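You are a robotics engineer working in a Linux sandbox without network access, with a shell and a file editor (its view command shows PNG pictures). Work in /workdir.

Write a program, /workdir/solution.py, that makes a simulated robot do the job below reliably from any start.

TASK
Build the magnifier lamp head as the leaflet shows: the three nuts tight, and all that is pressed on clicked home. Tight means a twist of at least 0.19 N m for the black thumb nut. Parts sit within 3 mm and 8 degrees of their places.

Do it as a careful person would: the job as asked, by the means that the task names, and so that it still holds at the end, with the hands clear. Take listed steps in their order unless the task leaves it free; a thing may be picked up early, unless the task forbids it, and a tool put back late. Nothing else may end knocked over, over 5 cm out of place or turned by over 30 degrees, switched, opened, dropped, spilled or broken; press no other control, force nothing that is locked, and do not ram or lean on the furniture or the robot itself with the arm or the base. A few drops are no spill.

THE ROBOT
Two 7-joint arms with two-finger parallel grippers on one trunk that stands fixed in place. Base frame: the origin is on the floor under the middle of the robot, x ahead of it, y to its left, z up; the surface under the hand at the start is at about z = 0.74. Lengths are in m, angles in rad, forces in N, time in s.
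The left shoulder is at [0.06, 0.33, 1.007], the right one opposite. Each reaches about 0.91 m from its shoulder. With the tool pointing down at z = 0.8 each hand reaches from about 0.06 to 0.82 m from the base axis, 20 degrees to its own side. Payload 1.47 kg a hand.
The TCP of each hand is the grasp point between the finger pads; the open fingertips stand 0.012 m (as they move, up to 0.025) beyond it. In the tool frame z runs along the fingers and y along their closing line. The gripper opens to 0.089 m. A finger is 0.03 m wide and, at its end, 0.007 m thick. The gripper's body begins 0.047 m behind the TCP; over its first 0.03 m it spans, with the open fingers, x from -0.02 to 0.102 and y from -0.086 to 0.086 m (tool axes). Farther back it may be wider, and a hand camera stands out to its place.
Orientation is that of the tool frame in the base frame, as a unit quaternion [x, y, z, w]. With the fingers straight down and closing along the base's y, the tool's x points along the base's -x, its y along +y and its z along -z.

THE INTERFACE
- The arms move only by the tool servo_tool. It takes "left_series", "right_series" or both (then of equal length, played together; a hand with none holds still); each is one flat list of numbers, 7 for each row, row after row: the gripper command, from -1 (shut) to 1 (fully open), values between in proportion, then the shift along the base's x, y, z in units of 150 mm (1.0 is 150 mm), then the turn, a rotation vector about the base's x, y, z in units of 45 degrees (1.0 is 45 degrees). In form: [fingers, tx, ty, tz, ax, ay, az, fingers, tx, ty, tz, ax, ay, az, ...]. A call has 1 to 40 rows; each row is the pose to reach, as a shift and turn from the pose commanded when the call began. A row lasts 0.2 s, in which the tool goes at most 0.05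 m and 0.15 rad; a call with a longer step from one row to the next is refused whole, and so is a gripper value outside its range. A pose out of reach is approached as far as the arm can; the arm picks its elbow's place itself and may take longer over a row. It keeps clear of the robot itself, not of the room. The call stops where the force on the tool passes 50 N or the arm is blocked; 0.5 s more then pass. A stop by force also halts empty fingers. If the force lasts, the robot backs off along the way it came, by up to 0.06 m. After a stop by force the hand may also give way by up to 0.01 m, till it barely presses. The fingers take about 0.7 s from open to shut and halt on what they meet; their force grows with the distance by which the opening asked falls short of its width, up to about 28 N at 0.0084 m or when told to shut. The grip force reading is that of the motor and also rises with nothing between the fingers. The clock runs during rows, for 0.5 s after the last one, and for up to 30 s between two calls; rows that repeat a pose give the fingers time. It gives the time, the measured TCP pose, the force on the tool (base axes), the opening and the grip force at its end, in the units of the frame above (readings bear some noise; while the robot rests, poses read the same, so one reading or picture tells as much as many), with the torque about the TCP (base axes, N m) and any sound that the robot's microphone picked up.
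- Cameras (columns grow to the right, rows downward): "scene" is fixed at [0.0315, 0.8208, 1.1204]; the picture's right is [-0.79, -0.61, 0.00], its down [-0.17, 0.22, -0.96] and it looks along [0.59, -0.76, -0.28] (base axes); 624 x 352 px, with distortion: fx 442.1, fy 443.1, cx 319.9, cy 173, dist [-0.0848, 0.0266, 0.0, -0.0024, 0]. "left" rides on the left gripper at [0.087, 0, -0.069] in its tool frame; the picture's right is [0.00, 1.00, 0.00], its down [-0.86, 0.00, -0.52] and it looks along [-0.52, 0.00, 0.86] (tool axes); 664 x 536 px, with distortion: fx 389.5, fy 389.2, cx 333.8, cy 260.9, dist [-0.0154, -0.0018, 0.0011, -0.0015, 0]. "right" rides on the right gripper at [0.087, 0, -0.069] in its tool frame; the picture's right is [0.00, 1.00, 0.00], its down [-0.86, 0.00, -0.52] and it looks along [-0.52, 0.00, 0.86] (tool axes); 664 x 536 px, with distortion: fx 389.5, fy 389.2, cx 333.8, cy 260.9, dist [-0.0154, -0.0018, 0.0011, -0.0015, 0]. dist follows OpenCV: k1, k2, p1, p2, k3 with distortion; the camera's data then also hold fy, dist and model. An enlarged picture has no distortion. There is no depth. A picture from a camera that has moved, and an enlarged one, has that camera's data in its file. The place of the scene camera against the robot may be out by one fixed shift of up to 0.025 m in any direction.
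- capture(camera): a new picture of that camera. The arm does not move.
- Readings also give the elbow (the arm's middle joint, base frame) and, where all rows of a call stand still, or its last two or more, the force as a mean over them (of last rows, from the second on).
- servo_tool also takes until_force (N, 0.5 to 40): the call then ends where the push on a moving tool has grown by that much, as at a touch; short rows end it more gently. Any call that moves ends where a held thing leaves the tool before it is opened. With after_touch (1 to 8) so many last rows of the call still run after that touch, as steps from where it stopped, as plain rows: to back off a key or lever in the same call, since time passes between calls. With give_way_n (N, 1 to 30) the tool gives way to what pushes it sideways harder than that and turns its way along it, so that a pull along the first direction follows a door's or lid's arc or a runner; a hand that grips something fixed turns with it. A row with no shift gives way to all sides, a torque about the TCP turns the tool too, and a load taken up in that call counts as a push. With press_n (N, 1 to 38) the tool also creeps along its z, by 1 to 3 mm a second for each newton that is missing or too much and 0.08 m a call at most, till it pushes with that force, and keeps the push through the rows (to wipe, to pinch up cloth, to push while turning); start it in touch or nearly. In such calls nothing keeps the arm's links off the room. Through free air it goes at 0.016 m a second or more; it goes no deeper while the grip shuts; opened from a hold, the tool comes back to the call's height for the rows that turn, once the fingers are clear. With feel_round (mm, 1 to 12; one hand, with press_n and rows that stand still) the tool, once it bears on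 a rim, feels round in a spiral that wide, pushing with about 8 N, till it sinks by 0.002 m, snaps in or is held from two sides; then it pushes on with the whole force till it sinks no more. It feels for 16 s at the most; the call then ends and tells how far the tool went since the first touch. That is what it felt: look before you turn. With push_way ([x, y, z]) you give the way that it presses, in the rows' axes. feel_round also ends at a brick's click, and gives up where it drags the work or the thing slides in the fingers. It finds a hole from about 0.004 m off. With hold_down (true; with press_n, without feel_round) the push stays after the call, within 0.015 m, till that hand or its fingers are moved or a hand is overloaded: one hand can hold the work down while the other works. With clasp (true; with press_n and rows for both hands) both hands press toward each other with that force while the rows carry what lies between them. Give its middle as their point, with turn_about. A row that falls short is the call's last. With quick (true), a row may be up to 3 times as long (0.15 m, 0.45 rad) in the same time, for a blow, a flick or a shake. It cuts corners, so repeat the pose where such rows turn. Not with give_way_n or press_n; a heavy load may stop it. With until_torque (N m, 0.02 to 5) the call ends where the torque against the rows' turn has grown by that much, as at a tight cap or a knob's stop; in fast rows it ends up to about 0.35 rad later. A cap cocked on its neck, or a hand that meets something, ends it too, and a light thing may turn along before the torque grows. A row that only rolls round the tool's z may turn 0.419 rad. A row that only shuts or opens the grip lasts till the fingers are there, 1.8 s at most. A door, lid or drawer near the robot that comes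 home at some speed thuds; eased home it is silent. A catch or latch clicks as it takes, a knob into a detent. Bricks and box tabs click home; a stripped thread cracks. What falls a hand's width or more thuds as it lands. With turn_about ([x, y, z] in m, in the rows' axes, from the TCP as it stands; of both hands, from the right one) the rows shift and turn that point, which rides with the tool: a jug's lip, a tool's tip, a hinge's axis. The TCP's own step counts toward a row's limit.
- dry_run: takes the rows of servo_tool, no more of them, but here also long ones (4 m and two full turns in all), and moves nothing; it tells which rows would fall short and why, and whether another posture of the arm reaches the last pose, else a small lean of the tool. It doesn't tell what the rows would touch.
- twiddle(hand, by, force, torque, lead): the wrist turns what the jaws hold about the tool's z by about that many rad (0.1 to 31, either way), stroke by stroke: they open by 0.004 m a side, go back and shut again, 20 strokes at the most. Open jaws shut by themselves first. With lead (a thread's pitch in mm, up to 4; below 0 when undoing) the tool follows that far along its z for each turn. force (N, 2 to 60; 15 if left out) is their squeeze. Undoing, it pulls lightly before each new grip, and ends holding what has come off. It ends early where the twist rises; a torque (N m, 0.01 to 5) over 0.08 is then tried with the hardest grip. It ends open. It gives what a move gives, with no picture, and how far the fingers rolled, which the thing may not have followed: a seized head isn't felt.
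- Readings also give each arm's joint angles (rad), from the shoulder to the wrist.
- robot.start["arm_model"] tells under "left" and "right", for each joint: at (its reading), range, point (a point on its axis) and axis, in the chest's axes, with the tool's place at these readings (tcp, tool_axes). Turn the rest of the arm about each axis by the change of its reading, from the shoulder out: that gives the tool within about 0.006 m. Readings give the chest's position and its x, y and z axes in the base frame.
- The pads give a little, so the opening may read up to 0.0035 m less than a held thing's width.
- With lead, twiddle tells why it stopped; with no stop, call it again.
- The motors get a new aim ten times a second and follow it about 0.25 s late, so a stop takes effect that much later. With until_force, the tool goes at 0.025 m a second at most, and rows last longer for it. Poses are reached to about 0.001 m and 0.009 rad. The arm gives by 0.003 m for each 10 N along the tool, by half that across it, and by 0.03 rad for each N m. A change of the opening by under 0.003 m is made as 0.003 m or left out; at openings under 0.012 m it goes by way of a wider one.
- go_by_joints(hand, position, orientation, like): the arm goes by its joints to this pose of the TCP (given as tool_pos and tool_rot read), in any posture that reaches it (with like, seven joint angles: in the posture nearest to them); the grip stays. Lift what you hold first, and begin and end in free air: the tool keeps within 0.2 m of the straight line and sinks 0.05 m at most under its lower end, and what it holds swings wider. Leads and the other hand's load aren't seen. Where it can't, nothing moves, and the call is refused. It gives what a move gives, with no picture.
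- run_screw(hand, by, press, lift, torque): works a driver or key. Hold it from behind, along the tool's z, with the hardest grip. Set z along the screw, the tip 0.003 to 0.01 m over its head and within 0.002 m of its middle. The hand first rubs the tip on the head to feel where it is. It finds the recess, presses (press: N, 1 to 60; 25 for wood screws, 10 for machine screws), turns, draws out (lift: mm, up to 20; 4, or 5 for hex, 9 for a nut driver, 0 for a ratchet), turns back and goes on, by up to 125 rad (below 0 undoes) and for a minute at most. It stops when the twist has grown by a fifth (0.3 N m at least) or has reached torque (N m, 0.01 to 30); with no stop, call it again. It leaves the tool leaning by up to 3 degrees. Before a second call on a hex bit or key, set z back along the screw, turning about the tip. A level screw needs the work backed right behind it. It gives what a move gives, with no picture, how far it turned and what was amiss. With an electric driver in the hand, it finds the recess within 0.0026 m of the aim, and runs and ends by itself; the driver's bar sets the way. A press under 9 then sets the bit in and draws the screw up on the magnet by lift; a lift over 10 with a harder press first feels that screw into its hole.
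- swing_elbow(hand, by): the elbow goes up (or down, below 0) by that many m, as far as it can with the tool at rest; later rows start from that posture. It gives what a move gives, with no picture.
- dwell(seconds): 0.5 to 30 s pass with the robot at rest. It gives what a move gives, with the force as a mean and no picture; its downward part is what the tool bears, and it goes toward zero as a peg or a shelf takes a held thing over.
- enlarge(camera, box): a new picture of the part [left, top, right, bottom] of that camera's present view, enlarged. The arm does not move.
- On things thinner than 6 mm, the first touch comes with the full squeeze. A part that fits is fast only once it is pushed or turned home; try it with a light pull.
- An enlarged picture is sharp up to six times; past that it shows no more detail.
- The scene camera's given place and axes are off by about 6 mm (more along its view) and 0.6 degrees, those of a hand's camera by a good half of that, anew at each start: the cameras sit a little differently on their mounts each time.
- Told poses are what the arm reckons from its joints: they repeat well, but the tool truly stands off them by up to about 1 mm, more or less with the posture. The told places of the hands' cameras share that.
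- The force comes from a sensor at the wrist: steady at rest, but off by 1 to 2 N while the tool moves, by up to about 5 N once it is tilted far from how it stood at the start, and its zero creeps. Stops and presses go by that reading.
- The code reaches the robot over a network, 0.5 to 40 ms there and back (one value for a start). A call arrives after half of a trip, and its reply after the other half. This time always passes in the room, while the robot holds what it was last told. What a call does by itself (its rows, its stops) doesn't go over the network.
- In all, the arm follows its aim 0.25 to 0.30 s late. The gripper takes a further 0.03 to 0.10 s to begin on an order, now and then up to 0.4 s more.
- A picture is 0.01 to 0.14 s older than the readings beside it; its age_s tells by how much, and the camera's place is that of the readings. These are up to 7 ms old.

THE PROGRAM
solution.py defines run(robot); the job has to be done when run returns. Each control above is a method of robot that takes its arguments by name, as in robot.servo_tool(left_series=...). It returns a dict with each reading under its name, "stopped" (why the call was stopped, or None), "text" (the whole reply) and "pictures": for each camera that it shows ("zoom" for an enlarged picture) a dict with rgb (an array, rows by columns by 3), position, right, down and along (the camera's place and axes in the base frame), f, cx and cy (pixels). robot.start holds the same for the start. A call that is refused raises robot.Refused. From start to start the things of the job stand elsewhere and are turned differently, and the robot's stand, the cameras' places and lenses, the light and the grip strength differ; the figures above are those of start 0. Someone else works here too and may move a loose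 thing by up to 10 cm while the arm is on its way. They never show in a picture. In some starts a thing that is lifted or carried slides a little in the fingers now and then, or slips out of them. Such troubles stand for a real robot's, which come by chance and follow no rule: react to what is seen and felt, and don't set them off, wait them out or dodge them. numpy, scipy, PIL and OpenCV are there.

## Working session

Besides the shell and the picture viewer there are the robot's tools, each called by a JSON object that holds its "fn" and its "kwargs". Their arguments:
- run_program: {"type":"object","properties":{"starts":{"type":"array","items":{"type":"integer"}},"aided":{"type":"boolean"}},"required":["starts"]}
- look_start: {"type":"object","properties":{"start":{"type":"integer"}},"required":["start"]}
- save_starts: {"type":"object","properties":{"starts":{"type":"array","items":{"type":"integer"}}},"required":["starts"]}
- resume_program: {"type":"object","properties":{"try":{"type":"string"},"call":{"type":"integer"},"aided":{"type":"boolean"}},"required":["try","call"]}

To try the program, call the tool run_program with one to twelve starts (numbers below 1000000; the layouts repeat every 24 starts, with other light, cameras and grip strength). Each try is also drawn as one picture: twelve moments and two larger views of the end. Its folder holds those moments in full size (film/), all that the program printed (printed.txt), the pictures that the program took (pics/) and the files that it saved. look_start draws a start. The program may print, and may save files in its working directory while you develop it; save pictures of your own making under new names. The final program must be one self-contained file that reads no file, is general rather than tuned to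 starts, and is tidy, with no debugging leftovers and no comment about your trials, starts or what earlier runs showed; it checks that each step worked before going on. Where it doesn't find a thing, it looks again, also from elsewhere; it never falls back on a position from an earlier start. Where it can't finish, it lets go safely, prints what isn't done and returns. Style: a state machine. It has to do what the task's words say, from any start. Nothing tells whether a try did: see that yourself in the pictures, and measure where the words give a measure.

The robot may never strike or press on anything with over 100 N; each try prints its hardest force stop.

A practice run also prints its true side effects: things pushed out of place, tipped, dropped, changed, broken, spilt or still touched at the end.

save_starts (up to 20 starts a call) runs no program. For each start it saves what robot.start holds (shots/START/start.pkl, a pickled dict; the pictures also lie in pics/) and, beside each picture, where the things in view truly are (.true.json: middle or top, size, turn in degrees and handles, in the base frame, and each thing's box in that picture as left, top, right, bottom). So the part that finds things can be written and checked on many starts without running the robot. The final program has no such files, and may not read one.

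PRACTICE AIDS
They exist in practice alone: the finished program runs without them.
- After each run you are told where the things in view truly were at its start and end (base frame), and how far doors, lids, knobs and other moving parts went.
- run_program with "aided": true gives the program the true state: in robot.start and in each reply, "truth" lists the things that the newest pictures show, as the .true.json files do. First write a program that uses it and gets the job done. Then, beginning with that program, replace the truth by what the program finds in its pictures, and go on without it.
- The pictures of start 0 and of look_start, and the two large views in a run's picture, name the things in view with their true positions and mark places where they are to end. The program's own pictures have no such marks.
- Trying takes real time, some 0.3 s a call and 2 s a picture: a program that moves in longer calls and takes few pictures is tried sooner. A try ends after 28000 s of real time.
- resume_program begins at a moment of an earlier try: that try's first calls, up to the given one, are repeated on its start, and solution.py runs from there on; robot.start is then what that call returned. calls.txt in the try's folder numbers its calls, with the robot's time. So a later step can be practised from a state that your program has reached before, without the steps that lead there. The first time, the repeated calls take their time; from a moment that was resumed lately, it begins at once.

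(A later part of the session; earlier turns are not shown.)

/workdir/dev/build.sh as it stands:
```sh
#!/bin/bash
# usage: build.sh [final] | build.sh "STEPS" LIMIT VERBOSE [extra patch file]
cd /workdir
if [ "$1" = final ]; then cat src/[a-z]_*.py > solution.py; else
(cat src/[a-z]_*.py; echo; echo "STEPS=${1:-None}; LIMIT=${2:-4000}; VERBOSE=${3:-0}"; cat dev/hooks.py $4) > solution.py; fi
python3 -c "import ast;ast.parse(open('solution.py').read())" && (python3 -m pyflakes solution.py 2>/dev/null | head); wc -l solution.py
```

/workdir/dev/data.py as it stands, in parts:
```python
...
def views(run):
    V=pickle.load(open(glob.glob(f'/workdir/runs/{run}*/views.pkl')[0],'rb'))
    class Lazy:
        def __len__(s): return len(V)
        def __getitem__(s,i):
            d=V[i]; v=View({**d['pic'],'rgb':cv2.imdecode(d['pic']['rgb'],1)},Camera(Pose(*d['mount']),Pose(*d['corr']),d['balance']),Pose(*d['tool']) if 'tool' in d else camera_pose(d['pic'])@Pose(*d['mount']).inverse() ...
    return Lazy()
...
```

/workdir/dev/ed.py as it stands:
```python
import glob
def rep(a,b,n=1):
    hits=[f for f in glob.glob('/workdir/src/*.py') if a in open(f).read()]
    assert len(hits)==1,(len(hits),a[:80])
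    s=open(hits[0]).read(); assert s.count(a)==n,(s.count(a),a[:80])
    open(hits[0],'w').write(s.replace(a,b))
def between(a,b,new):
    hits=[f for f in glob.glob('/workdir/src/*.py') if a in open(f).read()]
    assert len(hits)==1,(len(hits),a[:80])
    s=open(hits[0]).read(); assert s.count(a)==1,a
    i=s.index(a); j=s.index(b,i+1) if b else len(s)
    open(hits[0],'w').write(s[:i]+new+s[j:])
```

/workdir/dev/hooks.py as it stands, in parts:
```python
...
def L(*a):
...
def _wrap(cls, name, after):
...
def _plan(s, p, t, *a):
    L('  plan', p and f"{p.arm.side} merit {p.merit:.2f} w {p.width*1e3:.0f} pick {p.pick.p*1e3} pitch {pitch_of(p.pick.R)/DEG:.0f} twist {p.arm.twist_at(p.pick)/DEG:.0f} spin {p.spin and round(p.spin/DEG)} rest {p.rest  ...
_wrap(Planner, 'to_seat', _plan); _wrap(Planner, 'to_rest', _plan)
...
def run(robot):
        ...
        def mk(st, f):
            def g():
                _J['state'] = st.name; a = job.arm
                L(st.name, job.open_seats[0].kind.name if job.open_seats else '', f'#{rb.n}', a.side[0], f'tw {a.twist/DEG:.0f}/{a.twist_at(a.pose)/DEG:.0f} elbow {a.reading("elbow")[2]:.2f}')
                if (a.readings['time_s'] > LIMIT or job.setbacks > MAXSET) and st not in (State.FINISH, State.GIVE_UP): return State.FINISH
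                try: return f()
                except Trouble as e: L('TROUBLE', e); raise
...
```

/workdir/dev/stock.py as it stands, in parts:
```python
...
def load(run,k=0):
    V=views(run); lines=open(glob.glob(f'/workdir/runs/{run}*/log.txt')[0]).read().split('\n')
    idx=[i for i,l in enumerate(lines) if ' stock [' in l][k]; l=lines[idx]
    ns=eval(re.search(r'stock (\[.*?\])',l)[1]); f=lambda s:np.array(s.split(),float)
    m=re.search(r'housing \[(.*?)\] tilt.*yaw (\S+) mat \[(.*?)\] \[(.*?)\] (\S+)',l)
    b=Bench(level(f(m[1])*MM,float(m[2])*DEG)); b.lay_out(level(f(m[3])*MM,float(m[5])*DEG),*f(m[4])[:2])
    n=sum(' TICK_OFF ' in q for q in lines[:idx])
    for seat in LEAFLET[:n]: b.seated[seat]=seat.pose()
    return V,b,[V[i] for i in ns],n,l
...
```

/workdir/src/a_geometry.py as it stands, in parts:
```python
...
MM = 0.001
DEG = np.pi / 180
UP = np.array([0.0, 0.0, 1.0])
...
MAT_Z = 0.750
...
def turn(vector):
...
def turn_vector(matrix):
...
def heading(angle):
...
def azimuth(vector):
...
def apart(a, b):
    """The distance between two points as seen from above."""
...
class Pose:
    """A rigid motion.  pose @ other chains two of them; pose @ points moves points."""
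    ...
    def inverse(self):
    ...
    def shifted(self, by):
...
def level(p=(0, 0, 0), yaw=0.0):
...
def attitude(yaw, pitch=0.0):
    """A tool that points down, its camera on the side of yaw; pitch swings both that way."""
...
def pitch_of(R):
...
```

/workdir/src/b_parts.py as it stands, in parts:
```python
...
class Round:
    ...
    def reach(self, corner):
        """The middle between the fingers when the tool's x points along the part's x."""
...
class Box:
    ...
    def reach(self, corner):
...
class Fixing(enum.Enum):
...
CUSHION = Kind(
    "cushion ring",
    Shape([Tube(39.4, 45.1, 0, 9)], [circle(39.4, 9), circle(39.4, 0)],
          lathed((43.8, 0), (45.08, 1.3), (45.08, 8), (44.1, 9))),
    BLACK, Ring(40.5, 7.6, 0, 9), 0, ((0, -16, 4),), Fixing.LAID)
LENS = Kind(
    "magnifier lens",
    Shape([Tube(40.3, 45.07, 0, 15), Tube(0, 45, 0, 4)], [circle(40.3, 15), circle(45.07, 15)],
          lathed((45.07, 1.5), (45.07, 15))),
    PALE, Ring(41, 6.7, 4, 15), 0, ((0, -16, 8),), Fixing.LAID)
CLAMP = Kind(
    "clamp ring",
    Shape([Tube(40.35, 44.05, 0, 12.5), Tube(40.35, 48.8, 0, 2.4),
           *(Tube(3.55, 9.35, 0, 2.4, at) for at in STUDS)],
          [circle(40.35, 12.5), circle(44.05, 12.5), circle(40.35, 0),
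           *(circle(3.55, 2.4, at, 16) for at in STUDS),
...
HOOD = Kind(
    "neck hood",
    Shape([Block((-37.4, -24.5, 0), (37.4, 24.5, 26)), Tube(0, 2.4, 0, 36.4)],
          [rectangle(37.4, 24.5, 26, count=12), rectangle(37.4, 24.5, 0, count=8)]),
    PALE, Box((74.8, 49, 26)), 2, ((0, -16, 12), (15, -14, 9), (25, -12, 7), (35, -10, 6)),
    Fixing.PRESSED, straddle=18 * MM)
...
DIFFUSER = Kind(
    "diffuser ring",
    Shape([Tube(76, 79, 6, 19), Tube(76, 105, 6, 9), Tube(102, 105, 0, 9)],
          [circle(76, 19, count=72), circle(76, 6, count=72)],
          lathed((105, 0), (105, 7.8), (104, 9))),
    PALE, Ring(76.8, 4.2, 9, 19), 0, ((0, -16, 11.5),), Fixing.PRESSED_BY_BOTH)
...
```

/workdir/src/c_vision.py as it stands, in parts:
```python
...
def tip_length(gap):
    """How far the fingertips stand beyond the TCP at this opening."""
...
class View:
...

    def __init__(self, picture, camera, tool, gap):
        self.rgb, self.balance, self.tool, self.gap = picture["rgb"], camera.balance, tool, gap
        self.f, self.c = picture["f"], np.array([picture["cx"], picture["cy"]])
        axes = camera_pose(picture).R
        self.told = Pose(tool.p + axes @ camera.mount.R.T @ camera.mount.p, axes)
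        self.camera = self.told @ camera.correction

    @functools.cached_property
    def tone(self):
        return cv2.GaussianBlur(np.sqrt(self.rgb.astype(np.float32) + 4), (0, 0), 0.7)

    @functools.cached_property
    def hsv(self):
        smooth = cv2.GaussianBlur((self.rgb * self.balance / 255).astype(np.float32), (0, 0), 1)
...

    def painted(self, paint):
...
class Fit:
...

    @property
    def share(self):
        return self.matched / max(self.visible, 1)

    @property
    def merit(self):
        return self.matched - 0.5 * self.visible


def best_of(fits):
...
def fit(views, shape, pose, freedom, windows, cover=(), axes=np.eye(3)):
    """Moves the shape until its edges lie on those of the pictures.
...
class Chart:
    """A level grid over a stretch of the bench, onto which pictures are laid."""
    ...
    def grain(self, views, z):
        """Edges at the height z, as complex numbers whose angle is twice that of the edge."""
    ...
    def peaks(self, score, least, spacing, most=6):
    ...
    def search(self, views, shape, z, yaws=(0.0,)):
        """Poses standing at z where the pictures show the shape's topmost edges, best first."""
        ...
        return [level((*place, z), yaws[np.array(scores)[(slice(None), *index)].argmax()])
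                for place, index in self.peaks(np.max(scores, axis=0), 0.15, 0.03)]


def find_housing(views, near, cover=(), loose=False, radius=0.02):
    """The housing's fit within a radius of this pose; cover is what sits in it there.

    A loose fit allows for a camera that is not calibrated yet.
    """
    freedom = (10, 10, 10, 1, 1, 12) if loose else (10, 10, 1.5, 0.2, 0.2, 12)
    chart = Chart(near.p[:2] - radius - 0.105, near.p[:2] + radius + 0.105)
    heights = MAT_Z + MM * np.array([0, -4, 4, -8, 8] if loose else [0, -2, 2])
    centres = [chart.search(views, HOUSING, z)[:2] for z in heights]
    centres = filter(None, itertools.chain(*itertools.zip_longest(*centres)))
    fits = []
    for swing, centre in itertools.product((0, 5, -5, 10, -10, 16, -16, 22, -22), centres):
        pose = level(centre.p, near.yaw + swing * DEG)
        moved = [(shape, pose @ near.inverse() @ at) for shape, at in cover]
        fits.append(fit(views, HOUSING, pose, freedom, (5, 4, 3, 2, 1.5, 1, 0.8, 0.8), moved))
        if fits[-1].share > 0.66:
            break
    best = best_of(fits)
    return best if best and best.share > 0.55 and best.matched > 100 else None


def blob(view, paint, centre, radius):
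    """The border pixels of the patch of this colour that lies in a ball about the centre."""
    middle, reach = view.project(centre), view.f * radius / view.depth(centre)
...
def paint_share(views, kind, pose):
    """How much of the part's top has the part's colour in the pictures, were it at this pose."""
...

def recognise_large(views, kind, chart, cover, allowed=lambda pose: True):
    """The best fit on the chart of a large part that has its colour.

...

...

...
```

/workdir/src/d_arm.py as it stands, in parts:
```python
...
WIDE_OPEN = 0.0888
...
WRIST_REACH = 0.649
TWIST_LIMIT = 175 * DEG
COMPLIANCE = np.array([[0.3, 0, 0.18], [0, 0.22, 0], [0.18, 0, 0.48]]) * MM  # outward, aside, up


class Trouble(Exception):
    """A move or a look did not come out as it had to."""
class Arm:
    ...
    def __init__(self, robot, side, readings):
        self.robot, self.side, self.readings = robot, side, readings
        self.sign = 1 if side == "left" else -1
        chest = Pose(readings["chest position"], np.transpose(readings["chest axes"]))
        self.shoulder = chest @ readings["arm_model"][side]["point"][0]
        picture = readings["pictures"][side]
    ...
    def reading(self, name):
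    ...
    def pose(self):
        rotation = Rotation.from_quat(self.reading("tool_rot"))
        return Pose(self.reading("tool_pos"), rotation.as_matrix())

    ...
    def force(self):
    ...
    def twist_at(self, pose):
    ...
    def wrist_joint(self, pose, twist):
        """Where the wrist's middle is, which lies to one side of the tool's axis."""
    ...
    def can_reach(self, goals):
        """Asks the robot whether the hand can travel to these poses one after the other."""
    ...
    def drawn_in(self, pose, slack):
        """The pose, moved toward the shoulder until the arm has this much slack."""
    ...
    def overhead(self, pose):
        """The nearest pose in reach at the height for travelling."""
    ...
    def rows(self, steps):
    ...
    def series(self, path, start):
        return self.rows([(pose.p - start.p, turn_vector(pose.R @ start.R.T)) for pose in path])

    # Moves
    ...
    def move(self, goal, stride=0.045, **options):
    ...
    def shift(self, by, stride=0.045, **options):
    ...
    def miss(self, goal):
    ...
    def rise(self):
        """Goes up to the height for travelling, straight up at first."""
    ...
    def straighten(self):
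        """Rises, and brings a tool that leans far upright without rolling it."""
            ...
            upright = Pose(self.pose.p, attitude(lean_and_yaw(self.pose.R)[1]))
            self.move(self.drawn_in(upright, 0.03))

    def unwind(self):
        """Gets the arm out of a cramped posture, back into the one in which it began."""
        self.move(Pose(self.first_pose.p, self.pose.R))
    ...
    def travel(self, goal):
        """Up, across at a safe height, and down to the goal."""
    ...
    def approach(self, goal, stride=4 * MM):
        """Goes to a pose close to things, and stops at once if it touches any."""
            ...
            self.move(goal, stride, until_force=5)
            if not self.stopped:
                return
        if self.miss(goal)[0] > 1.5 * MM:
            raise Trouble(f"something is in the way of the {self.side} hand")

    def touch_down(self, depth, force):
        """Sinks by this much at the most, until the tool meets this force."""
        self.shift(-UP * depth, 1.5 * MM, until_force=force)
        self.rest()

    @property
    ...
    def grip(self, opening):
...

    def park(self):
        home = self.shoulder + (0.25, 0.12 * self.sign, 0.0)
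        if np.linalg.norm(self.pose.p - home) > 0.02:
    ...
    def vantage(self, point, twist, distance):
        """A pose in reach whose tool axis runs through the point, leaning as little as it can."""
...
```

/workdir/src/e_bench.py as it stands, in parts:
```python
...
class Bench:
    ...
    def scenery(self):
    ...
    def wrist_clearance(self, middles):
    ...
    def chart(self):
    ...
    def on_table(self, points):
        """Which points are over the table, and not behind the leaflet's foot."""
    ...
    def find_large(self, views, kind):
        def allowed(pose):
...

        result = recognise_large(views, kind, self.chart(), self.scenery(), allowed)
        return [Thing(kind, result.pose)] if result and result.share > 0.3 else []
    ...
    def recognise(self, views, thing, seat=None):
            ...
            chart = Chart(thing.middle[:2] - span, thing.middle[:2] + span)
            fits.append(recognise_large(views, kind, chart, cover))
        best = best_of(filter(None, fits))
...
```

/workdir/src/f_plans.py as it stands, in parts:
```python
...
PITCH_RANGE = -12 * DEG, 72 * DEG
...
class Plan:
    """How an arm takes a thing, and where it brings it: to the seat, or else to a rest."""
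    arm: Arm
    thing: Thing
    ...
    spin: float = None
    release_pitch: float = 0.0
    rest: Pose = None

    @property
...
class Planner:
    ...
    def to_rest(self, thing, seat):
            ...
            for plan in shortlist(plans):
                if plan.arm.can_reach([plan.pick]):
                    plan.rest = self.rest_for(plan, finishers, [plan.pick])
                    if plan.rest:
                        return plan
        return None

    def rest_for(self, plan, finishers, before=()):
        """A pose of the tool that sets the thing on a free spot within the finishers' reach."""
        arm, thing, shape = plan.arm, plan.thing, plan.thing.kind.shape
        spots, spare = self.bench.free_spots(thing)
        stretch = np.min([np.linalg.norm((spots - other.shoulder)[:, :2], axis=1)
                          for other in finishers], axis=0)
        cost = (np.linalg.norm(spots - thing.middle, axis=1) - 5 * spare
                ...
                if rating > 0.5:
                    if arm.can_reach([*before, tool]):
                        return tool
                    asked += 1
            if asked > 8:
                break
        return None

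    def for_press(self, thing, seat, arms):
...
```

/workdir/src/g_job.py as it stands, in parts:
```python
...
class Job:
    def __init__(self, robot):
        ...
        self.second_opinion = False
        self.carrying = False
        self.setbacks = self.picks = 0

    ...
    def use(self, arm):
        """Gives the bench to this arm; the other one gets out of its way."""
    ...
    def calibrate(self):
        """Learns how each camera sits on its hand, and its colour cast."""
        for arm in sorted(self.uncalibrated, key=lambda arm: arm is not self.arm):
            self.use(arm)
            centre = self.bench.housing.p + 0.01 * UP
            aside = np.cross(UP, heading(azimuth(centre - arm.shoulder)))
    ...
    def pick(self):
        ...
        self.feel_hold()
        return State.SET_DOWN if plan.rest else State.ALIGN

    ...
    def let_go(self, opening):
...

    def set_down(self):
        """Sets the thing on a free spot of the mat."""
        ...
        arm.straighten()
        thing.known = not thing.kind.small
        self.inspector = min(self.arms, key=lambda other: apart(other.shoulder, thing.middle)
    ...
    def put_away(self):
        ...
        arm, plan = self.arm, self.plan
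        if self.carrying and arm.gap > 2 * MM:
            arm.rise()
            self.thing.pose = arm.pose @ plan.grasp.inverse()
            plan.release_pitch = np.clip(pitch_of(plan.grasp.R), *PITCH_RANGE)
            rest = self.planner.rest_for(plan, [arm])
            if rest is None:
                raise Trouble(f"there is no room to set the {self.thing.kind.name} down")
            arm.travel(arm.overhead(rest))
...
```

{"fn": "run_program", "kwargs": {"starts": [12], "aided": true}}

```text
start 12: the program ran to its end; ended at 22 s after 24 calls; force stops 0; side effects: none; picture: runs/036_start12/film.png
truly, at the start (base frame, m): cushion ring middle [0.646, -0.373, 0.754], turned -90.0 degrees; magnifier lens middle [0.525, -0.404, 0.757], turned 6.0 degrees; clamp ring middle [0.641, -0.233, 0.756], turned -90.0 degrees; black thumb nut middle [0.37, -0.193, 0.752], turned -102.0 degrees; black thumb nut middle [0.632, -0.459, 0.747], turned -79.0 degrees; black thumb nut middle [0.439, -0.34, 0.757], turned 3.0 degrees; yellow bulb unit middle [0.439, 0.097, 0.759], turned -90.0 degrees; yellow bulb unit middle [0.455, 0.271, 0.759], turned -136.0 degrees; yellow bulb unit middle [0.431, 0.366, 0.749], turned -147.0 degrees; purple bulb unit middle [0.379, 0.363, 0.749], turned -123.0 degrees; purple bulb unit middle [0.4, 0.317, 0.759], turned -33.0 degrees; purple bulb unit middle [0.367, 0.223, 0.749], turned 82.0 degrees; lamp driver middle [0.374, -0.263, 0.757], turned 134.0 degrees; red plug-in fuse middle [0.449, -0.384, 0.755], turned 20.0 degrees; neck hood middle [0.669, 0.037, 0.768], turned -90.0 degrees; dimmer knob middle [0.669, -0.121, 0.758], turned -90.0 degrees
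truly, at the end (base frame, m): cushion ring middle [0.646, -0.373, 0.754], turned -90.0 degrees; magnifier lens middle [0.525, -0.404, 0.757], turned 6.0 degrees; clamp ring middle [0.641, -0.233, 0.756], turned -90.0 degrees; black thumb nut middle [0.37, -0.193, 0.752], turned -102.0 degrees; black thumb nut middle [0.632, -0.459, 0.747], turned -79.0 degrees; black thumb nut middle [0.439, -0.34, 0.757], turned 3.0 degrees; yellow bulb unit middle [0.439, 0.097, 0.759], turned -90.0 degrees; yellow bulb unit middle [0.455, 0.271, 0.759], turned -136.0 degrees; yellow bulb unit middle [0.431, 0.366, 0.749], turned -147.0 degrees; purple bulb unit middle [0.379, 0.363, 0.749], turned -123.0 degrees; purple bulb unit middle [0.4, 0.317, 0.759], turned -33.0 degrees; purple bulb unit middle [0.367, 0.223, 0.749], turned 82.0 degrees; lamp driver middle [0.374, -0.263, 0.757], turned 134.0 degrees; red plug-in fuse middle [0.449, -0.384, 0.755], turned 20.0 degrees; neck hood middle [0.669, 0.037, 0.768], turned -90.0 degrees; dimmer knob middle [0.669, -0.121, 0.758], turned -90.0 degrees
left 150 wrapped: every row is in reach  unwrapped: every row is in reach
left 200 wrapped: left hand would fall short: row 6 (row 6: joint 7 at its end (1 is at the shoulder); short  unwrapped: every row is in reach
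left 260 wrapped: left hand would fall short: row 5, 6 (row 5: joint 7 at its end (1 is at the shoulder); sh  unwrapped: every row is in reach
right 150 wrapped: every row is in reach  unwrapped: every row is in reach
right 200 wrapped: right hand would fall short: row 6 (row 6: joint 7 at its end (1 is at the shoulder); shor  unwrapped: every row is in reach
right 260 wrapped: right hand would fall short: row 5, 6 (row 5: joint 7 at its end (1 is at the shoulder); s  unwrapped: every row is in reach
open 17 slack 12
time 22.3 calls 24 views 2
```

```bash
cd /workdir && cat > /tmp/e5.py <<'EOF'
exec(open('/workdir/dev/ed.py').read())
rep('''        return self.rows([(pose.p - start.p, turn_vector(pose.R @ start.R.T)) for pose in path])
''','''        """The rows of a path, whose turns go on smoothly past half a turn."""
        steps, last = [], np.zeros(3)
        for pose in path:
            short = turn_vector(pose.R @ start.R.T)
            long = short * (1 - 2 * np.pi / max(np.linalg.norm(short), 1e-9))
            last = min(short, long, key=lambda vector: np.linalg.norm(vector - last))
            steps.append((pose.p - start.p, last))
        return self.rows(steps)
''')
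# height by touch
rep('''        self.sign = 1 if side == "left" else -1
''','''        self.sign = 1 if side == "left" else -1
        self.height_error = 0.0
''')
rep('return Pose(self.reading("tool_pos"), rotation.as_matrix())','return Pose(self.reading("tool_pos") - UP * self.height_error, rotation.as_matrix())')
rep('''        """Learns how each camera sits on its hand, and its colour cast."""
        for arm in sorted(self.uncalibrated, key=lambda arm: arm is not self.arm):
            self.use(arm)
''','''        """Learns how high each hand truly is, how its camera sits, and that one's colour cast."""
        for arm in sorted(self.uncalibrated, key=lambda arm: arm is not self.arm):
            self.use(arm).feel_height(self.bench.housing.p)
''')
rep('''    def park(self):
''','''    def feel_height(self, point):
        """Corrects the told height by touching a point whose height is known."""
        goal = self.vantage(point, self.twist, tip_length(0.0))
        self.opening = 0.0
        self.travel(self.overhead(goal))
        self.approach(goal.shifted(UP * 7 * MM), 0.01)
        if not self.touch_down(14 * MM, 3):
            raise Trouble(f"the {self.side} hand does not feel the mat")
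        self.height_error += self.pose.p[2] - goal.p[2] + 16 * MM * abs(goal.R[2, 0])
        self.rise()
        self.opening = WIDE_OPEN

    def park(self):
''')
rep('''        """Sinks by this much at the most, until the tool meets this force."""
        self.shift(-UP * depth, 1.5 * MM, until_force=force)
        self.rest()
''','''        """Sinks by this much at the most, until the tool meets this force; tells if it did."""
        self.shift(-UP * depth, 1.5 * MM, until_force=force)
        self.rest()
        return self.stopped is not None
''')
rep('''            if not self.stopped:
                return
        if self.miss(goal)[0] > 1.5 * MM:
            raise Trouble(f"something is in the way of the {self.side} hand")
''','''            if not self.stopped:
                break
        if self.miss(goal)[0] > (1.5 if self.stopped else 6) * MM:
            raise Trouble(f"the {self.side} hand is held up on its way")
''')
rep('((0, -16, 4),), Fixing.LAID)','((0, -16, 3.3),), Fixing.LAID)')
# set-down
rep('''    release_pitch: float = 0.0
    rest: Pose = None
''','''    release_pitch: float = 0.0
    finishers: list = None
''')
rep('''    """How an arm takes a thing, and where it brings it: to the seat, or else to a rest."""
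''','''    """How an arm takes a thing, and what then.

    It goes to its seat with this spin, or else is set down where the finishers can take it.
    """
''')
rep('''                if plan.arm.can_reach([plan.pick]):
                    plan.rest = self.rest_for(plan, finishers, [plan.pick])
                    if plan.rest:
                        return plan
''','''                plan.finishers = finishers
                if plan.arm.can_reach([plan.pick]) and next(self.rests(plan, [plan.pick]), None):
                    return plan
''')
rep('''    def rest_for(self, plan, finishers, before=()):
        """A pose of the tool that sets the thing on a free spot within the finishers' reach."""
''','''    def rests(self, plan, before=()):
        """Poses of the tool that set the thing on a free spot within the finishers' reach."""
''')
rep('for other in finishers], axis=0)','for other in plan.finishers], axis=0)')
rep('''                    if arm.can_reach([*before, tool]):
                        return tool
                    asked += 1
            if asked > 8:
                break
        return None
''','''                    if arm.can_reach([*before, tool]):
                        yield tool
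                    asked += 1
            if asked > 8:
                return
''')
rep('State.SET_DOWN if plan.rest else','State.SET_DOWN if plan.finishers else')
between('    def set_down(self):','        thing.known = not thing.kind.small','''    def put_down(self):
        """Sets the held thing on a free spot of the mat."""
        arm, plan, name = self.arm, self.plan, self.thing.kind.name
        for rest in self.planner.rests(plan):
            arm.travel(arm.overhead(rest))
            wrist = arm.wrist_joint(rest, arm.twist)
            if self.bench.wrist_clearance(wrist[None]) > 0 and arm.can_reach([rest]):
                break
        else:
            raise Trouble(f"there is no place to set the {name} down")
        arm.approach(rest.shifted(UP * 12 * MM))
        if not arm.touch_down(20 * MM, 2.5):
            raise Trouble(f"the {name} does not come down on the mat")
        opening = arm.gap + 10 * MM
        self.let_go(opening - 6 * MM)
        arm.grip(opening)
        arm.straighten()

    def set_down(self):
        thing = self.thing
        self.put_down()
''')
between('''        if self.carrying and arm.gap > 2 * MM:''','''        self.carrying = False
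        for arm in self.arms:''','''        if self.carrying and arm.gap > 2 * MM:
            arm.rise()
            self.thing.pose = arm.pose @ plan.grasp.inverse()
            plan.release_pitch = np.clip(pitch_of(plan.grasp.R), *PITCH_RANGE)
            plan.finishers = [arm]
            self.put_down()
''')
rep('''            self.move(self.drawn_in(upright, 0.03))
''','''            self.move(self.drawn_in(upright, 0.03))
        if np.abs(self.reading("joint angles")[[0, 2, 4]]).max() > CRAMPED:
            self.unwind()
''')
rep('TWIST_LIMIT = 175 * DEG\n','TWIST_LIMIT = 175 * DEG\nCRAMPED = 110 * DEG\n')
EOF
python3 /tmp/e5.py; python3 - <<'EOF'
s=open('/workdir/dev/hooks.py').read()
s=s.replace(" rest {p.rest and (p.rest.p*1e3, round(p.release_pitch/DEG), round(p.arm.twist_at(p.rest)/DEG))}"," rest {p.finishers and round(p.release_pitch/DEG)}")
s=s.replace("""elbow {a.reading("elbow")[2]:.2f}')""","""elbow {a.reading("elbow")[2]:.2f}', a.reading('joint angles')[[0, 2, 4]])""")
s+="_wrap(Arm, 'feel_height', lambda s, r, t, p: L('  height error', s.side, round(s.height_error * 1e3, 1)))\n"
open('/workdir/dev/hooks.py','w').write(s)
EOF
dev/build.sh None 4500 0; python3 dev/show.py 034_start2 0.5 4 53r 54r 55r 56r 57r 58r 59r 60r 61r 62r 63r 64r
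```

```text
2512 solution.py
```

View /tmp/a.png

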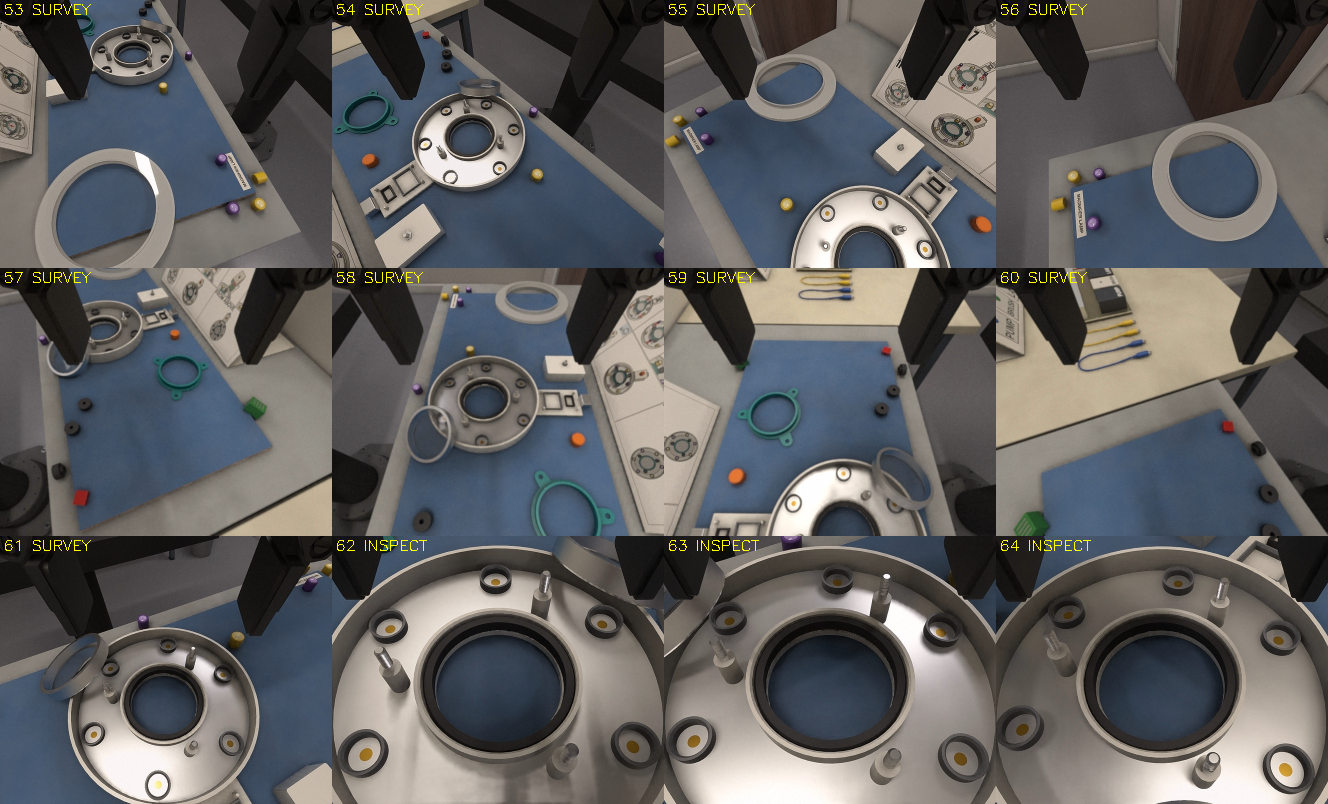

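```bash
cd /workdir && cat > dev/askew.py <<'EOF'
__name__='x'
exec(open('/workdir/dev/stock.py').read())
CASES=[('034_start2',2,LENS,(523,-20,778),None),('034_start2',3,LENS,(523,-20,778),None),('034_start2',1,LENS,(624,66,784),None),('034_start2',1,LENS,(624,66,784),(49,50,51)),
 ('034_start3',2,CLAMP,(628,196,783),None),('034_start3',3,CLAMP,(590,264,779),None),('034_start3',4,CLAMP,(590,264,779),None),('029_start0',5,DIFFUSER,(650,203,777),None),
 ('034_start1',1,CUSHION,None,None),('034_start1',2,CUSHION,None,None),('034_start6',1,DIFFUSER,None,None),('034_start6',2,DIFFUSER,None,None),
 ('034_start4',1,HOOD,(775,204,768),None),('034_start4',2,HOOD,(639,170,782),None),('034_start4',3,HOOD,(686,365,768),None)]
def case(i):
    run,k,kind,true,ns=CASES[i]; V,b,vs,n,l=load(run,k)
    if ns: vs=[V[j] for j in ns]
    ts=[t for v in vs for t in (v.d.get('truth') or []) if t['name'].split()[0]==kind.name.split()[0]]
    return b,vs,kind,(np.array(true) if true else np.array(ts[0]['centre'])*1e3),(ts[0]['tilt'] if ts else None),ns
EOF
cat > /tmp/q.py <<'EOF'
exec(open('/workdir/dev/askew.py').read())
def askew(chart, views, shape, yaws=(0.0,)):
    top = shape.edges[:, 2].max()
    edges = shape.edges[shape.edges[:, 2] > top - 0.5 * MM]
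    reach = np.linalg.norm(edges[:, :2], axis=1).max()
    pad = int(reach / chart.CELL) + 2
    rises = np.arange(0, 85, 5) * MM
    grains = np.array([np.pad(cv2.GaussianBlur(chart.grain(views, MAT_Z + r).astype(np.complex64).view(np.float32).reshape(*chart.x.shape,2),(0,0),BL).view(np.complex64)[...,0], pad) for r in rises])
    h, w = chart.x.shape; found = []
    leans = [ring * 9 * MM / reach * heading(a) for ring in range(4) for a in np.arange(max(6 * ring, 1)) * 2 * np.pi / max(6 * ring, 1)]
    for lean, yaw in itertools.product(leans, yaws):
        R = turn(lean) @ turn(UP * yaw)
        points, tangents = edges[:, :3] @ R.T, edges[:, 3:] @ R.T
        foot = (shape.points @ R[2]).min()
        lifts = np.arange(0, 9)
        slices = np.round((points[:, 2] - foot) / (5 * MM)).astype(int)
        lifts = lifts[lifts + slices.max() < len(rises)]
        cells = np.round(points[:, :2] / chart.CELL).astype(int) + pad
        score = sum((grains[k:k + len(lifts), y:y + h:2, x:x + w:2] * np.complex64(np.exp(-2j * np.arctan2(t[1], t[0])))).real for k, (x, y), t in zip(slices, cells, tangents)) / len(points)
        if not len(lifts): continue
        flat=score.max(0)
        for _ in range(2):
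            j, i = np.unravel_index(flat.argmax(), flat.shape); k=score[:,j,i].argmax()
            found.append((flat[j, i], Pose((chart.x[2 * j, 2 * i], chart.y[2 * j, 2 * i], MAT_Z + k * 5 * MM - foot), R)))
            flat[max(j-5,0):j+6,max(i-5,0):i+6]=-1
    return sorted(found, key=lambda f: -f[0])
BL=0.7
for i in map(int,sys.argv[1:]):
    b,vs,kind,true,T,ns=case(i); t=time.time()
    ch=b.chart() if not ns else Chart(b.housing.p[:2]-0.09,b.housing.p[:2]+0.09)
    f=askew(ch,vs,kind.shape); t=time.time()-t
    d=[np.linalg.norm((p@kind.shape.middle*1e3-true)) for s,p in f]
    good=[j for j,x in enumerate(d) if x<9]
    out=f'{i} {kind.name} T{T} {t:.0f}s top {f[0][0]:.2f} good ranks {good[:4]} '
    for j in good[:2]:
        r=fit(vs,kind.shape,f[j][1],(8,8,8,10,10,10),(7,6,5,4,3,2,1.5,1,.8,.8),b.scenery()); out+=f'| {f[j][0]:.2f} {r.matched}/{r.visible} d{np.linalg.norm(r.pose@kind.shape.middle*1e3-true):.1f} T{r.pose.tilt/DEG:.0f} paint {paint_share(vs,kind,r.pose):.2f}'
    print(out,flush=True)
EOF
(python3 /tmp/q.py 0 1 2 3 4 5 > /tmp/s1.txt 2>&1 & python3 /tmp/q.py 6 7 8 9 10 11 > /tmp/s2.txt 2>&1; wait); cat /tmp/s1.txt /tmp/s2.txt
```

```text
0 magnifier lens T30 7s top 0.77 good ranks [41, 43, 47] | 0.39 277/557 d1.2 T30 paint 0.88| 0.37 161/650 d7.0 T19 paint 0.75
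1 magnifier lens T30 7s top 0.75 good ranks [32, 41, 42, 44] | 0.40 289/580 d0.7 T30 paint 0.88| 0.37 152/661 d7.3 T21 paint 0.78
2 magnifier lens T34 7s top 0.68 good ranks [1, 3, 10, 14] | 0.55 308/561 d1.3 T34 paint 1.00| 0.52 309/559 d1.3 T34 paint 1.00
3 magnifier lens T34 0s top 0.56 good ranks [4, 5, 8, 16] | 0.51 415/432 d1.1 T34 paint 0.96| 0.50 415/432 d1.1 T34 paint 0.96
4 clamp ring T17 6s top 0.72 good ranks [0, 1, 2, 3] | 0.72 325/868 d2.0 T14 paint 0.83| 0.71 191/747 d7.2 T25 paint 0.65
5 clamp ring T20 5s top 0.70 good ranks [2, 4, 9, 10] | 0.61 395/795 d0.8 T20 paint 0.76| 0.60 251/949 d6.5 T10 paint 0.80
6 clamp ring T20 6s top 0.70 good ranks [7, 8, 9, 10] | 0.58 245/972 d6.2 T10 paint 0.76| 0.57 383/798 d0.7 T20 paint 0.73
7 diffuser ring TNone 5s top 0.67 good ranks [0, 1, 2, 3] | 0.67 165/614 d5.8 T6 paint 1.00| 0.67 392/613 d0.4 T10 paint 1.00
8 cushion ring T0 5s top 0.85 good ranks [1] | 0.83 134/512 d6.9 T4 paint 0.64
9 cushion ring T0 5s top 0.84 good ranks [0] | 0.84 148/273 d3.3 T1 paint 0.98
Traceback (most recent call last):
  File "/tmp/q.py", line 29, in <module>
    b,vs,kind,true,T,ns=case(i); t=time.time()
                        ~~~~^^^
  File "<string>", line 11, in case
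IndexError: list index out of range
```

```bash
cd /workdir && cat > /tmp/e6.py <<'EOF'
exec(open('/workdir/dev/ed.py').read())
rep('''    @functools.cached_property
    def middle(self):
        return UP * self.skin''','''    @property
    def crest(self):
        """The topmost edges."""
        return self.edges[self.edges[:, 2] > self.edges[:, 2].max() - 0.5 * MM]

    @functools.cached_property
    def middle(self):
        return UP * self.skin''')
rep('''    @property
    def height(self):
        return 2 * self.middle[2]

''','')
rep('''        top = shape.edges[:, 2].max()
        edges = shape.edges[shape.edges[:, 2] > top - 0.5 * MM]
        grain = self.grain(views, z + top)
''','''        edges = shape.crest
        grain = self.grain(views, z + edges[0, 2])
''')
rep('''                for place, index in self.peaks(np.max(scores, axis=0), 0.15, 0.03)]

''','''                for place, index in self.peaks(np.max(scores, axis=0), 0.15, 0.03)]

    def search_askew(self, views, shape, yaws):
        """The same for a shape that may lean on other things: two poses for each attitude."""
        edges, layer, (rows, columns) = shape.crest, 5 * MM, self.x.shape
        reach = np.linalg.norm(edges[:, :2], axis=1).max()
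        pad = int(shape.radius / self.CELL) + 12
        grains = np.array([np.pad(self.grain(views, MAT_Z + i * layer), pad) for i in range(26)],
                          np.complex64)
        leans = [0 * UP] + [ring * 9 * MM / reach * heading(i * np.pi / 3 / ring)
                            for ring in (1, 2, 3) for i in range(6 * ring)]
        found = []
        for R in (turn(lean) @ turn(UP * yaw) for lean, yaw in itertools.product(leans, yaws)):
            foot = (shape.points @ R[2]).min()
            cells = (edges[:, :3] @ R.T - UP * foot) / (self.CELL, self.CELL, layer) + (pad, pad, 0)
            ways = np.exp(-2j * azimuth(R @ edges[:, 3:].T)).astype(np.complex64)
            score = sum((grains[k:k + 9, j:j + rows:2, i:i + columns:2] * way).real
                        for (i, j, k), way in zip(np.round(cells).astype(int), ways))
            for _ in range(2):
                k, j, i = np.unravel_index(score.argmax(), score.shape)
                place = self.x[2 * j, 2 * i], self.y[2 * j, 2 * i], MAT_Z + k * layer - foot
                found.append((score[k, j, i], Pose(place, R)))
                score[:, max(j - 8, 0):j + 9, max(i - 8, 0):i + 9] = -np.inf
        return [pose for _, pose in sorted(found, key=lambda pair: -pair[0])]

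''')
between('def recognise_large(',None,'''def recognise_large(views, kind, chart, cover, enough, allowed=lambda pose: True):
    """The best fit on the chart of a large part that has its colour.

    It is sought flat on the mat, and askew if that does not give a fit with enough of a share.
    """
    yaws = np.arange(36 if kind.symmetry == 2 else 1) * 5 * DEG
    spins = np.arange(12 if kind.symmetry == 3 else 1) * 10 * DEG

    def fitted(pose):
        return fit(views, kind.shape, pose, (7, 7, 6, 7, 7, 10), (6, 5, 4, 3, 2, 1.5, 1, 0.8, 0.8),
                   cover)

    def best_from(poses):
        poses = (pose for pose in poses if allowed(pose) and paint_share(views, kind, pose) > 0.2)
        fits = [result for result in map(fitted, itertools.islice(poses, 24))
                if paint_share(views, kind, result.pose) > 0.5]
        return best_of(fitted(result.pose @ level(yaw=spin)) for spin in spins
                       for result in sorted(fits, key=lambda result: -result.merit)[:2])

    flat = best_from(chart.search(views, kind.shape, MAT_Z, yaws))
    if flat and flat.share > enough:
        return flat
    return best_of(filter(None, [flat, best_from(chart.search_askew(views, kind.shape, yaws[::2]))]))
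''')
rep('self.chart(), self.scenery(), allowed)','self.chart(), self.scenery(), 0.3, allowed)')
rep('recognise_large(views, kind, chart, cover))','recognise_large(views, kind, chart, cover, 0.6))')
EOF
python3 /tmp/e6.py; grep -n "\.height\b" src/*.py | grep -v "self.height()" ; cat > /tmp/q.py <<'EOF'
exec(open('/workdir/dev/askew.py').read())
for i in map(int,sys.argv[1:]):
    b,vs,kind,true,T,ns=case(i); t=time.time()
    if ns: r=recognise_large(vs,kind,Chart(b.housing.p[:2]-0.09,b.housing.p[:2]+0.09),b.scenery(),0.6)
    else: r=recognise_large(vs,kind,b.chart(),b.scenery(),0.3,lambda pose:b.on_table(pose.p) and apart(pose.p,b.housing.p)>0.02)
    print(i,kind.name,T,true,f'{time.time()-t:.0f}s',r and (f'{r.matched}/{r.visible}',r.pose@kind.shape.middle*1e3,round(r.pose.tilt/DEG)),flush=True)
EOF
(python3 /tmp/q.py 0 1 2 3 4 5 6 > /tmp/s1.txt 2>&1 & python3 /tmp/q.py 7 8 9 12 13 14 > /tmp/s2.txt 2>&1; wait); cat /tmp/s1.txt /tmp/s2.txt
```

```text
0 magnifier lens 30 [523 -20 778] 15s ('285/557', array([523.4, -20.7, 778.8]), 30)
1 magnifier lens 30 [523 -20 778] 12s ('279/580', array([523.1, -20.7, 778.3]), 30)
2 magnifier lens 34 [624  66 784] 15s ('313/562', array([625.1,  65.8, 784.6]), 34)
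3 magnifier lens 34 [624  66 784] 3s ('415/432', array([625. ,  66. , 784.4]), 34)
4 clamp ring 17 [628 196 783] 20s ('443/881', array([628. , 196.1, 782.4]), 17)
5 clamp ring 20 [590 264 779] 20s ('462/791', array([590.4, 264.6, 779.3]), 19)
6 clamp ring 20 [590 264 779] 19s ('472/787', array([590.3, 264.5, 779.1]), 19)
7 diffuser ring None [650 203 777] 19s ('389/613', array([649.6, 203.1, 777.2]), 10)
8 cushion ring 0 [ 654. -341.  754.] 1s ('219/501', array([ 651.1, -339.6,  755.3]), 1)
9 cushion ring 0 [ 655. -340.  754.] 1s ('155/272', array([ 652.9, -338.3,  755.7]), 1)
12 neck hood 163 [775 204 768] 2s ('99/316', array([772. , 204.3, 769.9]), 5)
13 neck hood 173 [639 170 782] 2s ('75/220', array([635.8, 171.2, 767. ]), 4)
14 neck hood 180 [686 365 768] 2s ('104/201', array([686.5, 374.9, 768.4]), 0)
```

```bash
cd /workdir && sed -i "s#glob.glob(f'/workdir/runs/{run}\*/views.pkl')\[0\]#sorted(glob.glob(f'/workdir/runs/{run}*/views.pkl'),key=len)[0]#" dev/data.py && sed -i "s#glob.glob(f'/workdir/runs/{run}\*/log.txt')\[0\]#sorted(glob.glob(f'/workdir/runs/{run}*/log.txt'),key=len)[0]#" dev/stock.py && (python3 dev/stock.py 034_start1 034_start2 034_start3 034_start4 034_start6 034_start7 034_start8 > /tmp/s1.txt 2>&1 &  python3 dev/stock.py 034_start10 034_start12 035_start16 035_start17 029_start9 029_start11 029_start5 > /tmp/s2.txt 2>&1; wait); cat /tmp/s1.txt /tmp/s2.txt | sed 's/ thum.*//'
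```

```text
034_start1 0 8s cush(790,-276,753,T0) magn(636,-300,756,T0) clam(732,-133,756,T1) neck(770,137,768,T1) diff(697,320,760,T0)
034_start2 0 7s cush(748,-273,754,T1) magn(602,-279,758,T0) clam(732,-133,758,T0) neck(769,138,769,T1) diff(725,411,760,T1)
034_start3 0 7s cush(785,-181,754,T1) magn(621,-172,756,T2) clam(732,-33,757,T0) neck(770,237,768,T2) diff(703,444,759,T0)
034_start4 0 8s cush(741,-233,754,T1) magn(622,-223,757,T0) clam(730,-81,757,T0) neck(769,188,769,T1) diff(696,370,759,T0)
034_start6 0 8s cush(745,-322,754,T0) magn(620,-322,758,T0) clam(731,-182,758,T0) neck(769,87,769,T1) diff(697,269,760,T1)
034_start7 0 8s cush(746,-224,754,T1) magn(621,-224,757,T0) clam(686,-81,756,T1) neck(768,188,768,T0) diff(713,427,759,T0)
034_start8 0 7s cush(746,-272,754,T0) magn(496,-283,757,T0) clam(730,-132,756,T0) neck(768,138,769,T0) diff(695,320,760,T0)
034_start10 0 8s cush(759,-275,755,T0) magn(562,-289,758,T0) clam(731,-134,756,T1) neck(769,137,768,T0) diff(706,310,760,T0)
034_start12 0 8s cush(644,-371,756,T1) magn(523,-401,759,T1) clam(629,-232,758,T1) neck(670,37,769,T0) diff(597,219,759,T0)
035_start16 0 7s cush(545,-373,754,T0) magn(420,-373,757,T0) clam(520,-239,757,T0) neck(568,37,768,T1) diff(496,219,759,T0)
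035_start17 0 8s cush(646,-374,755,T0) magn(457,-385,758,T0) clam(663,-220,756,T0) neck(669,37,767,T1) diff(596,219,759,T0)
029_start9 0 8s cush(785,-354,754,T1) magn(672,-323,757,T0) clam(818,-183,755,T1) neck(817,87,770,T0) diff(746,268,760,T1)
029_start11 0 8s cush(546,-349,755,T0) magn(731,-313,758,T0) clam(782,-184,756,T0) neck(819,87,766,T1) diff(753,366,759,T0)
029_start5 0 7s cush(779,-211,754,T0) magn(573,-128,757,T0) clam(711,-25,757,T1) neck(768,238,770,T1) diff(696,419,759,T1)
```

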